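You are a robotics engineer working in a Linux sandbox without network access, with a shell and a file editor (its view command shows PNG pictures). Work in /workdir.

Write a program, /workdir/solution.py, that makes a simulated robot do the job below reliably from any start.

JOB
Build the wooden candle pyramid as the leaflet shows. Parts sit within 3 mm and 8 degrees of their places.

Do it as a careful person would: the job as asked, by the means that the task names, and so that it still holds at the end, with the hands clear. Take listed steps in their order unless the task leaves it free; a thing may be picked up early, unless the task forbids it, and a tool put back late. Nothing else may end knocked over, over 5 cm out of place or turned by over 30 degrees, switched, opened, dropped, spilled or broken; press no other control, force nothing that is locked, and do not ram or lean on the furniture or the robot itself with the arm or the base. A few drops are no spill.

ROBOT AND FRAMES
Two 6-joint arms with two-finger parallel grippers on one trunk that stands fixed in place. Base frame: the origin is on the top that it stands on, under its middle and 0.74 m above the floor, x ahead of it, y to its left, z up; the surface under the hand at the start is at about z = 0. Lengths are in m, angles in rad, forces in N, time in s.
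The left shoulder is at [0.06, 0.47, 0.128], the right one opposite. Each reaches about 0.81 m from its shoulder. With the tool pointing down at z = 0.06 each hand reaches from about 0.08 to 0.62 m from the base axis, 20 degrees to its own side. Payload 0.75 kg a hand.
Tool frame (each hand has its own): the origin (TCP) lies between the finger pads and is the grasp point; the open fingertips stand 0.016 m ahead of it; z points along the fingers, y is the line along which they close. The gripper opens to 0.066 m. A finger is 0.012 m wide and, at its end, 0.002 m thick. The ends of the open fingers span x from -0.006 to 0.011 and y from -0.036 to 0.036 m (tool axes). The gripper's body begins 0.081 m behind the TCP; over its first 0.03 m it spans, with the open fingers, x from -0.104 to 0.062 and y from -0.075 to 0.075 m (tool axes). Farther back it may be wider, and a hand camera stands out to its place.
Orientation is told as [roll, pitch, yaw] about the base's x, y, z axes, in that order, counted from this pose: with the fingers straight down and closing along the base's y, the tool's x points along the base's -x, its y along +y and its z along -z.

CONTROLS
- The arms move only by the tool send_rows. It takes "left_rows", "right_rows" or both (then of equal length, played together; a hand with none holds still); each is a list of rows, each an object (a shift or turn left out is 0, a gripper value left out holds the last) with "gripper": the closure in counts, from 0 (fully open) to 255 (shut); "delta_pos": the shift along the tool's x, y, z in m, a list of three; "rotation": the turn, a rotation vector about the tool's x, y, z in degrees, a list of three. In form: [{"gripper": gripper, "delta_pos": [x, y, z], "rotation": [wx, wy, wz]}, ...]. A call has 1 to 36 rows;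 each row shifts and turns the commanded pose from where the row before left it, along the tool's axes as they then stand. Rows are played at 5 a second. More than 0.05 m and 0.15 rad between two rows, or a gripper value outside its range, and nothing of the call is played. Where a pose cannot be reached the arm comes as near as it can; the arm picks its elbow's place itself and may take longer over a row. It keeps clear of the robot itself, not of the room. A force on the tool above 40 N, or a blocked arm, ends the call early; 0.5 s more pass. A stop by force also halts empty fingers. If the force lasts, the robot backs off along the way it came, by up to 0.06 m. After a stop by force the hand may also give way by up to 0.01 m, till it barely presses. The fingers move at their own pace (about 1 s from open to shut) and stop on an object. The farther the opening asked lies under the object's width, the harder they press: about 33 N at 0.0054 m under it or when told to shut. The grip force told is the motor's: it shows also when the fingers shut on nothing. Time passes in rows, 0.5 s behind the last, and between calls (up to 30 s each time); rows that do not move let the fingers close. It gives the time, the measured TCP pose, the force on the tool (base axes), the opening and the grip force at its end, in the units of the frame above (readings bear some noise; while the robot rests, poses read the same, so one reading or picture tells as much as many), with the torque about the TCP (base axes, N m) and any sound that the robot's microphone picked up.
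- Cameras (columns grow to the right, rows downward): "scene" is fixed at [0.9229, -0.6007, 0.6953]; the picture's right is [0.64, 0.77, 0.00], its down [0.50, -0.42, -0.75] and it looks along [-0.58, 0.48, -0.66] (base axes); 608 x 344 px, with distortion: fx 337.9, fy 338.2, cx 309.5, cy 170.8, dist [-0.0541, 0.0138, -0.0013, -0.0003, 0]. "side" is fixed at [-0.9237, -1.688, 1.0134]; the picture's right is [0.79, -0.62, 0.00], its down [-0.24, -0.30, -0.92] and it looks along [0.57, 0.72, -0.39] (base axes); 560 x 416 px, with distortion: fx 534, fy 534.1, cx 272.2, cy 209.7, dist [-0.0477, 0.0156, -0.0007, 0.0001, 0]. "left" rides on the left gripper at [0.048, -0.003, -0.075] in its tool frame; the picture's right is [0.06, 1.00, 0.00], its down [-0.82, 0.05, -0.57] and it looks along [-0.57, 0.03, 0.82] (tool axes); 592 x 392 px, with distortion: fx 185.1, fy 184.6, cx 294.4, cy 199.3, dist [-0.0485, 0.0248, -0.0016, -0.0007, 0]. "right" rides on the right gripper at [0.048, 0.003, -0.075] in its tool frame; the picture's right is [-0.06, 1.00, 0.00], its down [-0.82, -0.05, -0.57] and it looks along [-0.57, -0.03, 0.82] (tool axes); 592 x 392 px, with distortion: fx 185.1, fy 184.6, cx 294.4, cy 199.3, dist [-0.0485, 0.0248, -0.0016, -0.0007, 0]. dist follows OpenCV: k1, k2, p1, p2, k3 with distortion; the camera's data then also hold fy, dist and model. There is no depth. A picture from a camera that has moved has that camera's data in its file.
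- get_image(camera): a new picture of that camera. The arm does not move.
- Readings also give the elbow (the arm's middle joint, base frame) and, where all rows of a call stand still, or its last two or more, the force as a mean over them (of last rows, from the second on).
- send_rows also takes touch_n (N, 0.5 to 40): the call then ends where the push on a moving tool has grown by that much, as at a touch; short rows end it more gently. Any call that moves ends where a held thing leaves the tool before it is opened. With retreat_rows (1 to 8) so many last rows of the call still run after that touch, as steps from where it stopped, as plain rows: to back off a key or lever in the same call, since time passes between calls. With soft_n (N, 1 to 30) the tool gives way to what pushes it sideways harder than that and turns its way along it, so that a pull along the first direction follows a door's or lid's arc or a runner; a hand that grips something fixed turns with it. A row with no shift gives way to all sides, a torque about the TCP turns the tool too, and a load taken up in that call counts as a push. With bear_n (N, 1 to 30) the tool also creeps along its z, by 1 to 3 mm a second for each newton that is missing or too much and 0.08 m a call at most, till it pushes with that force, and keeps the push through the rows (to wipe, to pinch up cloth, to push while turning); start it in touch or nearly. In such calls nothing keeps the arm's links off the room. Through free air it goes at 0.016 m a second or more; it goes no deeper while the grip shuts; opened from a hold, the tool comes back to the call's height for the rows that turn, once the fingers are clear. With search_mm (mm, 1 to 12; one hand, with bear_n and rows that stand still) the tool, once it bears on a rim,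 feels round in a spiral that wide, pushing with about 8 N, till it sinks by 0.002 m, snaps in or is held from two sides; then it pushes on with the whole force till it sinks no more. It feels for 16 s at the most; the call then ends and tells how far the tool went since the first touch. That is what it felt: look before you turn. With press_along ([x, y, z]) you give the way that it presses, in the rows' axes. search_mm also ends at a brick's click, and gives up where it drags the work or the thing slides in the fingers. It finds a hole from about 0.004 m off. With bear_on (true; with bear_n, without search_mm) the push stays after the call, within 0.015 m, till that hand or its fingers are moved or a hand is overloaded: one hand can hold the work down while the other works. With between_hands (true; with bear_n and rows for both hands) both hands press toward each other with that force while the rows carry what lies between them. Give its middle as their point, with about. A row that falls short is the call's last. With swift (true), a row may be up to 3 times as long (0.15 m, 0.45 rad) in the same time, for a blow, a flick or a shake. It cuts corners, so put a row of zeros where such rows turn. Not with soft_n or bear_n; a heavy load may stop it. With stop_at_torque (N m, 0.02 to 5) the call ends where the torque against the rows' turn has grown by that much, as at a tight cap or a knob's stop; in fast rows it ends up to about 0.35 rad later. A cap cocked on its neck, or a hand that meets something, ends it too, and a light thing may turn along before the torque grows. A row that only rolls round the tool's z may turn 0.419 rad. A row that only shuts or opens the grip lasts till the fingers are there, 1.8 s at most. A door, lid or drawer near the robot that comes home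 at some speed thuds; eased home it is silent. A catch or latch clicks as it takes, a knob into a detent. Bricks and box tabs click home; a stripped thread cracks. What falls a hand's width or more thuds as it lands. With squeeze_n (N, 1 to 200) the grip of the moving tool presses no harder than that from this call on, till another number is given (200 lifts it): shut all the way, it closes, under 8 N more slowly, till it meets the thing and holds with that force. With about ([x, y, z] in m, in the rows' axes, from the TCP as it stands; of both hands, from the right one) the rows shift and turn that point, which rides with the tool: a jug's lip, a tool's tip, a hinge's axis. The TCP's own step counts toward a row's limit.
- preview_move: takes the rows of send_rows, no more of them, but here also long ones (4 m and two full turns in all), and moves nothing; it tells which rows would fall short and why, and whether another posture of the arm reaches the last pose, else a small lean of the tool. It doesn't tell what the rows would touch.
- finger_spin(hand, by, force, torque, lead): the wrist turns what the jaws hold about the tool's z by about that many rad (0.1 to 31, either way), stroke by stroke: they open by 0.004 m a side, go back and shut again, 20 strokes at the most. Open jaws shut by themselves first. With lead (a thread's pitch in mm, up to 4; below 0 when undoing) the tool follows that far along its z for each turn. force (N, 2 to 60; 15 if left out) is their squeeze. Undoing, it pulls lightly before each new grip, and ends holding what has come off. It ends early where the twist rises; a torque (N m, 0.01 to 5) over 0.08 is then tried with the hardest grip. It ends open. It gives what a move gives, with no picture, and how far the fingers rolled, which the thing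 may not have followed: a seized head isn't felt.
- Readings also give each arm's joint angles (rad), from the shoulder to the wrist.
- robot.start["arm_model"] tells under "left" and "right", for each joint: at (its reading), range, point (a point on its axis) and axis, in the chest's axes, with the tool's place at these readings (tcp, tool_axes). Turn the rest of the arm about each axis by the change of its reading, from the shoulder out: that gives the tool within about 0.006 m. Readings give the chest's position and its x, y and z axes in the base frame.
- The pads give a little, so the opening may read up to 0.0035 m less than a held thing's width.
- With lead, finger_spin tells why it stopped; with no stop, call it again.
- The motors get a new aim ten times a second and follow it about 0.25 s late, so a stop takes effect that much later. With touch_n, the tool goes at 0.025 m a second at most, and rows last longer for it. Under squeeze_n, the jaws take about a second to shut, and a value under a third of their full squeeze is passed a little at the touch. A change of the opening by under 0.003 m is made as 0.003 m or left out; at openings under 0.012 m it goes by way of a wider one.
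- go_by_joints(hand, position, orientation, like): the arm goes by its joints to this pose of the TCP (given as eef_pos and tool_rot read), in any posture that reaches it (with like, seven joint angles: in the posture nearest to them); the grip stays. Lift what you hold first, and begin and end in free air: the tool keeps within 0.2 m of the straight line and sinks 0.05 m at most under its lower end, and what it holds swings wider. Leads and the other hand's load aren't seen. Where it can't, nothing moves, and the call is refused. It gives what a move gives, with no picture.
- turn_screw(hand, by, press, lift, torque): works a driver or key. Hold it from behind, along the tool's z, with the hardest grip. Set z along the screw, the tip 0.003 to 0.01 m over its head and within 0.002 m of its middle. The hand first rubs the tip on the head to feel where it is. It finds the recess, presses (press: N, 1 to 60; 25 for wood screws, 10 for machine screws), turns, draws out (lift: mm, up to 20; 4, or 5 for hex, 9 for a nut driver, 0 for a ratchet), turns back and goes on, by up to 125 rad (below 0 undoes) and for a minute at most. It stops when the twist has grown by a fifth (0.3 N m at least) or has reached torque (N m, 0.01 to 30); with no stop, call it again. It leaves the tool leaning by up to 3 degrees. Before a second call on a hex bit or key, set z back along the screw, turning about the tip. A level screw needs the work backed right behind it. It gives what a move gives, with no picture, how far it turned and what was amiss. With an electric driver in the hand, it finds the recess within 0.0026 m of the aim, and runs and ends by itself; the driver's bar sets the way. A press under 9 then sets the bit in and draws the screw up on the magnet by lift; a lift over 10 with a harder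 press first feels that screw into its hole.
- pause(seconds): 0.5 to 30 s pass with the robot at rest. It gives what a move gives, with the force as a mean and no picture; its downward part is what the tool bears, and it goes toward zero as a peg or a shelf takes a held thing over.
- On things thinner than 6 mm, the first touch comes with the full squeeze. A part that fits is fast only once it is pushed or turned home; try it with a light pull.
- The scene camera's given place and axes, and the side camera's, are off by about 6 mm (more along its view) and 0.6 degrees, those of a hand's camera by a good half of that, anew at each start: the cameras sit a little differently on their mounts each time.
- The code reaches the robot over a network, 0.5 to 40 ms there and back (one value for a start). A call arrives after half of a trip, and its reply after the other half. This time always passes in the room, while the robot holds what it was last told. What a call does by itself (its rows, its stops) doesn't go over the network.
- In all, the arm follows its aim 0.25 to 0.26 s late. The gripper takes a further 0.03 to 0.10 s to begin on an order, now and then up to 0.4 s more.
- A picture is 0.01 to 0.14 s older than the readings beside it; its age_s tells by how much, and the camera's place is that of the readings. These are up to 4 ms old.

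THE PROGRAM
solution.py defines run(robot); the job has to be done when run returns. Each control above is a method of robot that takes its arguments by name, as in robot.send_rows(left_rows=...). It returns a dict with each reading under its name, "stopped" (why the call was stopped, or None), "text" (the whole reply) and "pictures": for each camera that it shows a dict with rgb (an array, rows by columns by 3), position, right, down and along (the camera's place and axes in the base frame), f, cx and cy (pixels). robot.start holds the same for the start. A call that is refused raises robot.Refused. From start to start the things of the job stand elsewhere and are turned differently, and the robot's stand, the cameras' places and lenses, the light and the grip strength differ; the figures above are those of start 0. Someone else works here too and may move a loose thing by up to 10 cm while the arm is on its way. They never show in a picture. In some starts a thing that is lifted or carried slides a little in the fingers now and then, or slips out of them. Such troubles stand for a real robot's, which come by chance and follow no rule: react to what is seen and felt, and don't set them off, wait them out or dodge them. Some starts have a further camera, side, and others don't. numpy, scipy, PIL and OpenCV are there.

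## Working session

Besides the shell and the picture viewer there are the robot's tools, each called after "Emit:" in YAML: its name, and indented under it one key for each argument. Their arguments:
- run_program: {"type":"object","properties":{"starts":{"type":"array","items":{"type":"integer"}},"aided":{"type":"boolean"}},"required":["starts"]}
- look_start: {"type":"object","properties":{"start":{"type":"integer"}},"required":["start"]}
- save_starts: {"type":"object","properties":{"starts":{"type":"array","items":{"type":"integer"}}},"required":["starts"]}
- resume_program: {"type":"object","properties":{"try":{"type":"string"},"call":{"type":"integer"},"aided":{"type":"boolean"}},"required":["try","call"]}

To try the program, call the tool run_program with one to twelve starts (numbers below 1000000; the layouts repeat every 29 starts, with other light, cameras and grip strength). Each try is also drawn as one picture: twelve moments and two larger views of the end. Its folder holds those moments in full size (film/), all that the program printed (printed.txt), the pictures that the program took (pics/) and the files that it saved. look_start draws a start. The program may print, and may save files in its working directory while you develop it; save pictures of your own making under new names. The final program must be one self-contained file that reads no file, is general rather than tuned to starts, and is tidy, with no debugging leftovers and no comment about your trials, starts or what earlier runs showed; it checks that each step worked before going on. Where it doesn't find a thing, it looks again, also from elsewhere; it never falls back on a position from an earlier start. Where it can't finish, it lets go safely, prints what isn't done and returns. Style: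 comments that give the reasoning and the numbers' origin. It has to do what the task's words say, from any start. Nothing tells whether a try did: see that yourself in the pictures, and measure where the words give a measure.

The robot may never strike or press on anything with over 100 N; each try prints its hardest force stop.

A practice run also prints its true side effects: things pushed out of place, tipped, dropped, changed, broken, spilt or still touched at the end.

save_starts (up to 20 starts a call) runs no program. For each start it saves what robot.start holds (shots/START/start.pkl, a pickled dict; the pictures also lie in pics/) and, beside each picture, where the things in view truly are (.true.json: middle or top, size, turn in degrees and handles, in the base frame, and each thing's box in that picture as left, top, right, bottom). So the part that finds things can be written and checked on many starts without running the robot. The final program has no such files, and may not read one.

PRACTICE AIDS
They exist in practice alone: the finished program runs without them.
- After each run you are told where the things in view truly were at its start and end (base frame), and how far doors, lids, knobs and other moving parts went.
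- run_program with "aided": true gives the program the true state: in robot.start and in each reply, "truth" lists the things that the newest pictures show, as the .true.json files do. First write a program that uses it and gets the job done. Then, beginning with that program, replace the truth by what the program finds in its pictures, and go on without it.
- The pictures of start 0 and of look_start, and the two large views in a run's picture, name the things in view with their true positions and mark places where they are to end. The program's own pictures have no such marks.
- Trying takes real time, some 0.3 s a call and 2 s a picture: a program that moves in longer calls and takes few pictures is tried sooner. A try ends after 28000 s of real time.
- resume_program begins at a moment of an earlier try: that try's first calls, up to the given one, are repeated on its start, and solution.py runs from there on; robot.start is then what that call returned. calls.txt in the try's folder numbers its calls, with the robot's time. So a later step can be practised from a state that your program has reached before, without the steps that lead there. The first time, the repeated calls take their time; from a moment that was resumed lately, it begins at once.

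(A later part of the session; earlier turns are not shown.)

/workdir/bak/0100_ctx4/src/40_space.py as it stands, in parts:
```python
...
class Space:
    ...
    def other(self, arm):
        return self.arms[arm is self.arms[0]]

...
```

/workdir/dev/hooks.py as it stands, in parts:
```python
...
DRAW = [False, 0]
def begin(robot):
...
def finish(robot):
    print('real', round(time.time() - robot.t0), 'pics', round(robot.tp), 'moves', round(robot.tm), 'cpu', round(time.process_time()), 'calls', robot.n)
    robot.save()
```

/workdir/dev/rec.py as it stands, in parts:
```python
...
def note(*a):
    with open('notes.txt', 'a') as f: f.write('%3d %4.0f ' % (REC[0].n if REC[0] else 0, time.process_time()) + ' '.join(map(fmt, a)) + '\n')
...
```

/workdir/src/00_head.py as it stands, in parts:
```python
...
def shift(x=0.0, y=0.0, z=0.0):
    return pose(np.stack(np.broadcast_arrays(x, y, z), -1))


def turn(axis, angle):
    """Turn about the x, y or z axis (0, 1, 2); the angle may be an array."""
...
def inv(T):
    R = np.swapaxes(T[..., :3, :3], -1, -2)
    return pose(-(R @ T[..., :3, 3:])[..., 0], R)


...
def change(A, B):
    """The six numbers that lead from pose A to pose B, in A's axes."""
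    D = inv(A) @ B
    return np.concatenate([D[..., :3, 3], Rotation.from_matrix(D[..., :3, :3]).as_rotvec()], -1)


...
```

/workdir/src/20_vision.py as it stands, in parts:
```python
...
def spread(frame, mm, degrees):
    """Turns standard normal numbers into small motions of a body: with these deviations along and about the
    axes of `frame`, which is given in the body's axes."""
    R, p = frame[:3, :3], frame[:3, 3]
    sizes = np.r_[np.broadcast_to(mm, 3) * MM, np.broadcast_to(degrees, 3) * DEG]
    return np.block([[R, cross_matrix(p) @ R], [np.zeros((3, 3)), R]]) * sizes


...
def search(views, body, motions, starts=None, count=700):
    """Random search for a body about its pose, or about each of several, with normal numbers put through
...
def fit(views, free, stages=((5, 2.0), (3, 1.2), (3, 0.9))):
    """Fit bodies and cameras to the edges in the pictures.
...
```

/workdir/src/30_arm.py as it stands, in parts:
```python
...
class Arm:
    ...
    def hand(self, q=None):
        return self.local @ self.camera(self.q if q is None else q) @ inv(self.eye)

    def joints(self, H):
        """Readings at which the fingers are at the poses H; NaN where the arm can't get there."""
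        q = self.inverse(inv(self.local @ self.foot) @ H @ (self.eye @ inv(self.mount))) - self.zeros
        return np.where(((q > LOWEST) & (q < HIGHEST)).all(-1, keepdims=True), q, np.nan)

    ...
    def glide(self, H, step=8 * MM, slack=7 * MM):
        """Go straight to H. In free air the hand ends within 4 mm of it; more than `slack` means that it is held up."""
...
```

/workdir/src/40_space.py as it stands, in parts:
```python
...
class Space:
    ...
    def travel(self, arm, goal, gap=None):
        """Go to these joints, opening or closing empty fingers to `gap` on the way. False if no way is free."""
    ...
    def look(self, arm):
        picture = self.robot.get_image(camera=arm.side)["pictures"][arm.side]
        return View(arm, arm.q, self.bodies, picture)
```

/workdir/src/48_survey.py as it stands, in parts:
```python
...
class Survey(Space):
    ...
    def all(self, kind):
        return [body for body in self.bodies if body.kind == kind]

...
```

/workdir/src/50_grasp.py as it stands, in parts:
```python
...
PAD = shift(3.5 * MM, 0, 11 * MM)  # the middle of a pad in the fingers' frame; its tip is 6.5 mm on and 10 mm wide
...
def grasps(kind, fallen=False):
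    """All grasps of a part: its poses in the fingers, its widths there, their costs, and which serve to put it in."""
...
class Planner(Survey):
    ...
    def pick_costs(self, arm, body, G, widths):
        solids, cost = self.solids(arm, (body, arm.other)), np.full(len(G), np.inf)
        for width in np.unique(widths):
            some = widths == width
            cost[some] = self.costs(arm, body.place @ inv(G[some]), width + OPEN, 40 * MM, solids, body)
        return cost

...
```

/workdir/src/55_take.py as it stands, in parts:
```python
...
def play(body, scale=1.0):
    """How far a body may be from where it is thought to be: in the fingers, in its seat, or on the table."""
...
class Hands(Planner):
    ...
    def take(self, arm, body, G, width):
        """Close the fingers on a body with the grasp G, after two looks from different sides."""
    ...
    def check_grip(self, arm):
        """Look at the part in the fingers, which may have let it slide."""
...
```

```bash
cd /workdir && cat > dev/x10.py <<'E'

def run(robot):
    robot, S, cfg = begin(robot); DRAW[0] = False
    L, R = S.arms
    def check(arm, tag):
        body, view = arm.held, S.look(arm); before = body.own
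        search([view], body, spread(inv(body.own) @ PAD, (3, 0.25, 5), (0.7, 6, 0.7)), [before] * 2)
        share, count = fit([view], {body: play(body, 1.5)})[body]
        d = change(PAD, body.own @ inv(before) @ PAD) * 1e3
        if np.abs(d[:3]).max() > 0.7 or abs(d[4]) > 15 or share < 0.4: note('SLID', tag, arm.side, body, robot.last['clock'], share, d, arm.gap * 1e3)
    try:
        Q = {}
        for arm, kind in ((L, cfg.get('l', 'pillar')), (R, cfg.get('r', 'yoke'))):
            body = S.all(kind)[0]
            G, widths, cost, final = grasps(kind); c = S.pick_costs(arm, body, G, widths) + cost + 30 * (inv(G) @ PAD)[:, 2, 3]
            k = c.argmin(); S.take(arm, body, G[k], widths[k]); arm.glide(shift(z=0.04) @ arm.hand()); S.check_grip(arm)
            arm.glide(shift(z=0.08) @ arm.hand()); check(arm, 'lift')
            Q[arm] = [arm.joints(shift(0.0, -0.02 * arm.sign, 0.08) @ arm.hand() @ turn(2, -np.sign(arm.q[5]) * 1.5)), arm.q]
        for k in range(40):
            for arm in (L, R):
                if not arm.held: continue
                try:
                    S.travel(arm, Q[arm][k % 2]); check(arm, 'moved')
                    if arm.other.held: check(arm.other, 'rested')
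                except Lost as e: note('LOST', e.body, robot.last['clock'], k)
    except Exception:
        traceback.print_exc()
    finish(robot)
E
./cfg 012_start7 81 1 dev/x10.py; ls runs/012_start7/state*
```

```text
runs/012_start7/state_81.pkl
```

Emit:
resume_program:
  try: "012_start7"
  call: 81

```text
start 7: the program ran to its end; ended at 542 s after 271 calls; force stops 0; side effects: cp pillar2 is still touched; cp yoke is still touched; picture: runs/027_start7/film.png
truly, at the start (base frame, m): pyramid base middle [0.257, 0.036, 0.016], turned -88.0 degrees; wooden pillar middle [0.345, 0.39, 0.069], turned -83.0 degrees; red candle middle [0.286, 0.383, 0.043], turned -83.0 degrees; wooden pillar middle [0.352, 0.33, 0.069], turned -83.0 degrees; red candle middle [0.293, 0.323, 0.043], turned -83.0 degrees; wooden pillar middle [0.359, 0.271, 0.069], turned -83.0 degrees; red candle middle [0.3, 0.264, 0.043], turned -83.0 degrees; pyramid turntable middle [0.176, 0.347, 0.075], turned 112.0 degrees; little fir tree middle [0.457, 0.421, 0.026], turned 72.0 degrees; little snowman middle [0.393, 0.168, 0.026], turned 17.0 degrees; little bell middle [0.2, 0.439, 0.024], turned -169.0 degrees; three-armed yoke middle [0.163, -0.185, 0.007], turned -61.0 degrees; vane hub middle [0.198, -0.37, 0.024], turned 36.0 degrees; wooden vane middle [0.35, -0.125, 0.026], turned 0.0 degrees; wooden vane middle [-0.031, -0.33, 0.011], turned -69.0 degrees; wooden vane middle [0.53, -0.245, 0.011], turned 43.0 degrees
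truly, at the end (base frame, m): pyramid base middle [0.257, 0.036, 0.016], turned -88.0 degrees; wooden pillar middle [0.345, 0.39, 0.069], turned -83.0 degrees; red candle middle [0.285, 0.383, 0.043], turned -83.0 degrees; wooden pillar middle [0.352, 0.331, 0.069], turned -83.0 degrees; red candle middle [0.292, 0.323, 0.043], turned -83.0 degrees; wooden pillar middle [0.362, 0.27, 0.183], turned -80.0 degrees; red candle middle [0.3, 0.264, 0.043], turned -83.0 degrees; pyramid turntable middle [0.176, 0.347, 0.075], turned 112.0 degrees; little fir tree middle [0.457, 0.421, 0.026], turned 72.0 degrees; little snowman middle [0.393, 0.168, 0.026], turned 17.0 degrees; little bell middle [0.2, 0.439, 0.024], turned -169.0 degrees; three-armed yoke middle [0.162, -0.187, 0.123], turned -61.0 degrees; vane hub middle [0.198, -0.37, 0.024], turned 36.0 degrees; wooden vane middle [0.35, -0.125, 0.026], turned 0.0 degrees; wooden vane middle [-0.031, -0.33, 0.011], turned -69.0 degrees; wooden vane middle [0.53, -0.245, 0.011], turned 43.0 degrees
real 608 pics 130 moves 465 cpu 16 calls 352
```

```bash
cd /workdir && ./show 027_start7 'SLID|LOST|STOP|shut' 220
```

```text
 92 shut 14.6 15.8
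 96 SLID lift left pillar 172 0.407 [0.3 -0.0 0.8 -1.6 -5.3 5.4] 14.6
108 shut 21 21.8
114 SLID moved left pillar 202 0.377 [-1.8 0.1 -2.1 -4.4 29.4 -14.3] 14.6
118 SLID rested left pillar 206 0.454 [1.0 -0.1 1.7 -0.2 -16.4 2.8] 14.6
120 SLID moved left pillar 211 0.418 [0.3 0.0 1.0 -1.4 -5.1 4.1] 14.6
126 SLID moved left pillar 219 0.398 [-1.4 0.0 -0.6 2.6 22.6 -1.7] 14.6
130 SLID rested left pillar 224 0.417 [-0.1 -0.0 -2.0 -0.8 2.6 -2.5] 14.6
132 SLID moved left pillar 228 0.441 [0.6 0.1 1.4 -4.4 -10.6 -1.0] 14.6
136 SLID rested left pillar 232 0.408 [0.8 -0.0 1.4 0.3 -12.0 1.6] 14.6
138 SLID moved left pillar 237 0.421 [-0.9 -0.0 -0.6 1.8 13.2 -4.5] 14.6
142 SLID rested left pillar 241 0.433 [0.3 -0.0 -0.9 -0.7 -3.4 -0.6] 14.6
144 SLID moved left pillar 245 0.408 [0.3 0.1 1.8 -1.9 -5.3 3.4] 14.6
148 SLID rested left pillar 250 0.39 [0.3 -0.0 -0.3 -0.5 -5.3 0.0] 14.6
150 SLID moved left pillar 254 0.405 [-0.2 -0.1 -1.4 -0.3 8.4 -8.2] 14.6
154 SLID rested left pillar 258 0.412 [-0.5 0.0 0.8 -0.7 6.5 -3.2] 14.6
162 SLID moved left pillar 271 0.399 [0.2 0.0 3.0 1.0 -4.9 -8.5] 14.6
166 SLID rested left pillar 275 0.423 [-0.6 -0.0 -2.4 2.0 10.4 5.6] 14.6
168 SLID moved left pillar 280 0.394 [1.7 0.0 2.5 -4.8 -25.8 1.0] 14.6
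174 SLID moved left pillar 288 0.406 [-1.3 0.0 0.1 4.8 18.9 -0.4] 14.6
180 SLID moved left pillar 297 0.397 [1.5 -0.1 -0.3 -5.2 -21.3 -0.1] 14.6
184 SLID rested left pillar 301 0.439 [-1.5 0.0 -3.0 6.5 22.5 16.3] 14.6
186 SLID moved left pillar 305 0.415 [-0.5 -0.0 0.9 4.5 8.0 3.4] 14.6
189 SLID moved right yoke 310 0.571 [0.1 -0.0 0.2 2.4 -34.3 0.4] 21
196 SLID rested left pillar 318 0.391 [0.9 0.0 3.5 -0.3 -15.4 2.4] 14.6
198 SLID moved left pillar 323 0.407 [-1.0 -0.0 -1.3 7.3 14.3 5.7] 14.6
202 SLID rested left pillar 327 0.416 [-0.4 -0.0 -1.5 -4.0 6.4 -12.1] 14.6
222 SLID moved left pillar 357 0.424 [-0.3 0.0 2.2 4.7 -14.3 1.5] 14.6
228 SLID moved left pillar 366 0.412 [0.6 -0.0 -1.0 -3.8 -8.0 2.4] 14.6
232 SLID rested left pillar 370 0.439 [0.7 -0.1 -1.3 -1.3 -10.5 -1.8] 14.6
234 SLID moved left pillar 374 0.401 [-0.7 0.1 4.6 6.1 7.8 3.0] 14.6
240 SLID moved left pillar 383 0.436 [0.8 -0.2 -4.6 -1.8 -8.3 12.3] 14.6
244 SLID rested left pillar 387 0.403 [0.8 0.1 3.9 -3.1 -13.5 -7.7] 14.6
246 SLID moved left pillar 392 0.389 [0.1 -0.1 -0.2 3.8 -2.6 -2.6] 14.6
250 SLID rested left pillar 396 0.397 [0.1 0.0 -0.1 -0.2 -1.9 0.1] 14.6
255 SLID moved right yoke 404 0.546 [0.1 0.1 0.3 -1.4 -78.0 -0.9] 21
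256 SLID rested left pillar 404 0.403 [-1.9 0.1 -2.2 0.6 27.2 -3.0] 14.6
258 SLID moved left pillar 409 0.415 [-0.4 -0.0 0.7 4.0 7.0 -0.3] 14.6
262 SLID rested left pillar 413 0.413 [0.7 0.0 2.2 0.8 -12.0 0.1] 14.6
264 SLID moved left pillar 417 0.403 [1.3 -0.1 -0.3 -4.3 -18.7 5.3] 14.6
268 SLID rested left pillar 422 0.43 [-0.9 0.0 -3.7 -1.4 14.2 -5.8] 14.6
270 SLID moved left pillar 426 0.429 [-0.9 0.0 1.6 7.5 13.9 9.2] 14.6
274 SLID rested left pillar 430 0.406 [0.4 0.0 2.6 1.2 -7.9 1.2] 14.6
276 SLID moved left pillar 435 0.385 [0.5 0.0 0.6 -4.9 -8.0 0.3] 14.6
280 SLID rested left pillar 439 0.388 [0.2 -0.0 -0.3 -0.3 -3.3 -0.6] 14.6
282 SLID moved left pillar 443 0.394 [-0.9 0.0 -1.2 5.0 14.7 0.3] 14.6
286 SLID rested left pillar 448 0.42 [0.2 0.0 0.9 -0.8 -4.1 -4.1] 14.6
288 SLID moved left pillar 452 0.399 [0.9 -0.1 0.1 -4.0 -14.0 5.0] 14.6
294 SLID moved left pillar 460 0.39 [1.0 -0.2 0.1 1.4 -10.5 -5.0] 14.6
298 SLID rested left pillar 465 0.399 [-0.1 0.0 0.1 -0.4 1.0 -1.9] 14.6
300 SLID moved left pillar 469 0.397 [-0.4 0.1 1.0 -0.6 6.5 7.1] 14.6
306 SLID moved left pillar 478 0.353 [-2.3 0.1 0.1 9.0 32.2 5.0] 14.6
310 SLID rested left pillar 482 0.335 [-1.0 0.1 1.1 -0.4 13.6 -3.4] 14.6
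312 SLID moved left pillar 486 0.397 [2.3 -0.2 0.2 -8.7 -31.4 -1.0] 14.6
318 SLID moved left pillar 495 0.308 [-3.6 0.2 1.4 3.8 49.7 -9.3] 14.6
322 SLID rested left pillar 499 0.324 [0.2 0.1 -0.1 -0.0 -2.0 -2.0] 14.6
324 SLID moved left pillar 503 0.37 [2.6 -0.1 -0.1 -3.3 -35.7 12.1] 14.6
327 SLID moved right yoke 508 0.569 [0.0 0.0 0.3 13.7 -63.8 -1.0] 21
328 SLID rested left pillar 508 0.387 [0.4 -0.0 -0.5 0.2 -6.1 -0.2] 14.6
330 SLID moved left pillar 512 0.371 [-1.1 0.0 -1.3 4.5 16.2 -1.6] 14.6
334 SLID rested left pillar 516 0.391 [0.6 -0.1 -0.6 -0.7 -8.2 0.1] 14.6
336 SLID moved left pillar 520 0.393 [1.5 -0.1 0.7 -2.5 -21.5 8.8] 14.6
340 SLID rested left pillar 525 0.397 [0.0 0.0 -0.0 -0.5 -0.6 0.2] 14.6
342 SLID moved left pillar 529 0.35 [0.8 -0.3 -3.4 3.3 -10.7 -0.8] 14.6
346 SLID rested left pillar 533 0.405 [-1.9 0.1 0.4 1.9 27.7 1.3] 14.6
348 SLID moved left pillar 538 0.403 [-0.7 0.1 0.9 -1.7 9.8 4.9] 14.6
352 SLID rested left pillar 542 0.4 [1.7 -0.0 2.3 2.2 -24.4 9.4] 14.6
```

```bash
cd /workdir && python3 - <<'E'
import pickle
L=pickle.load(open('runs/026_start7/log.pkl','rb'))
print([(e['n'],e['rep']['right_finger_gap'],e['rep']['right_gripper_force']) for e in L['log'][-5:] if e['name']!='get_image'])
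print([l for l in L['log'][-3]['rep']['text'].split('\n') if 'hear' in l or 'stopped' in l])
E
cat dev/hooks.py | tail -12 >/dev/null; cat mk sheet
```

```text
[(547, 0.0144, 23.7), (549, 0.0, 18.9), (550, 0.0, 19.0), (551, 0.0, 19.1)]
['stopped in row 7 (right hand): the held thing left the tool; the commanded pose is now the measured one']
#!/bin/bash
cd /workdir; cat src/*.py "$@" > solution.py
#!/usr/bin/env python3
import sys,glob,cv2,numpy as np
run=sys.argv[1]; lo,hi=(int(sys.argv[2]),int(sys.argv[3])) if len(sys.argv)>3 else (0,99999); sc=float(sys.argv[4]) if len(sys.argv)>4 else 1
fs=sorted(glob.glob(f'/workdir/runs/{run}/fits/*.jpg'),key=lambda f:int(f.split('_')[-1][:-4])); ims=[]
for f in fs:
    if lo<=int(f.split('/')[-1].split('_')[0])<=hi:
        im=cv2.imread(f); ims+=[cv2.resize(im[:,k:k+440],None,fx=sc,fy=sc,interpolation=cv2.INTER_AREA) for k in range(0,im.shape[1],440)]
nc=int(4.1/sc); ims=ims[:nc*int(4.1/sc)]
while len(ims)%nc: ims.append(ims[0]*0)
cv2.imwrite('/workdir/v/a.png',np.vstack([np.hstack(ims[i:i+nc]) for i in range(0,len(ims),nc)]))
```

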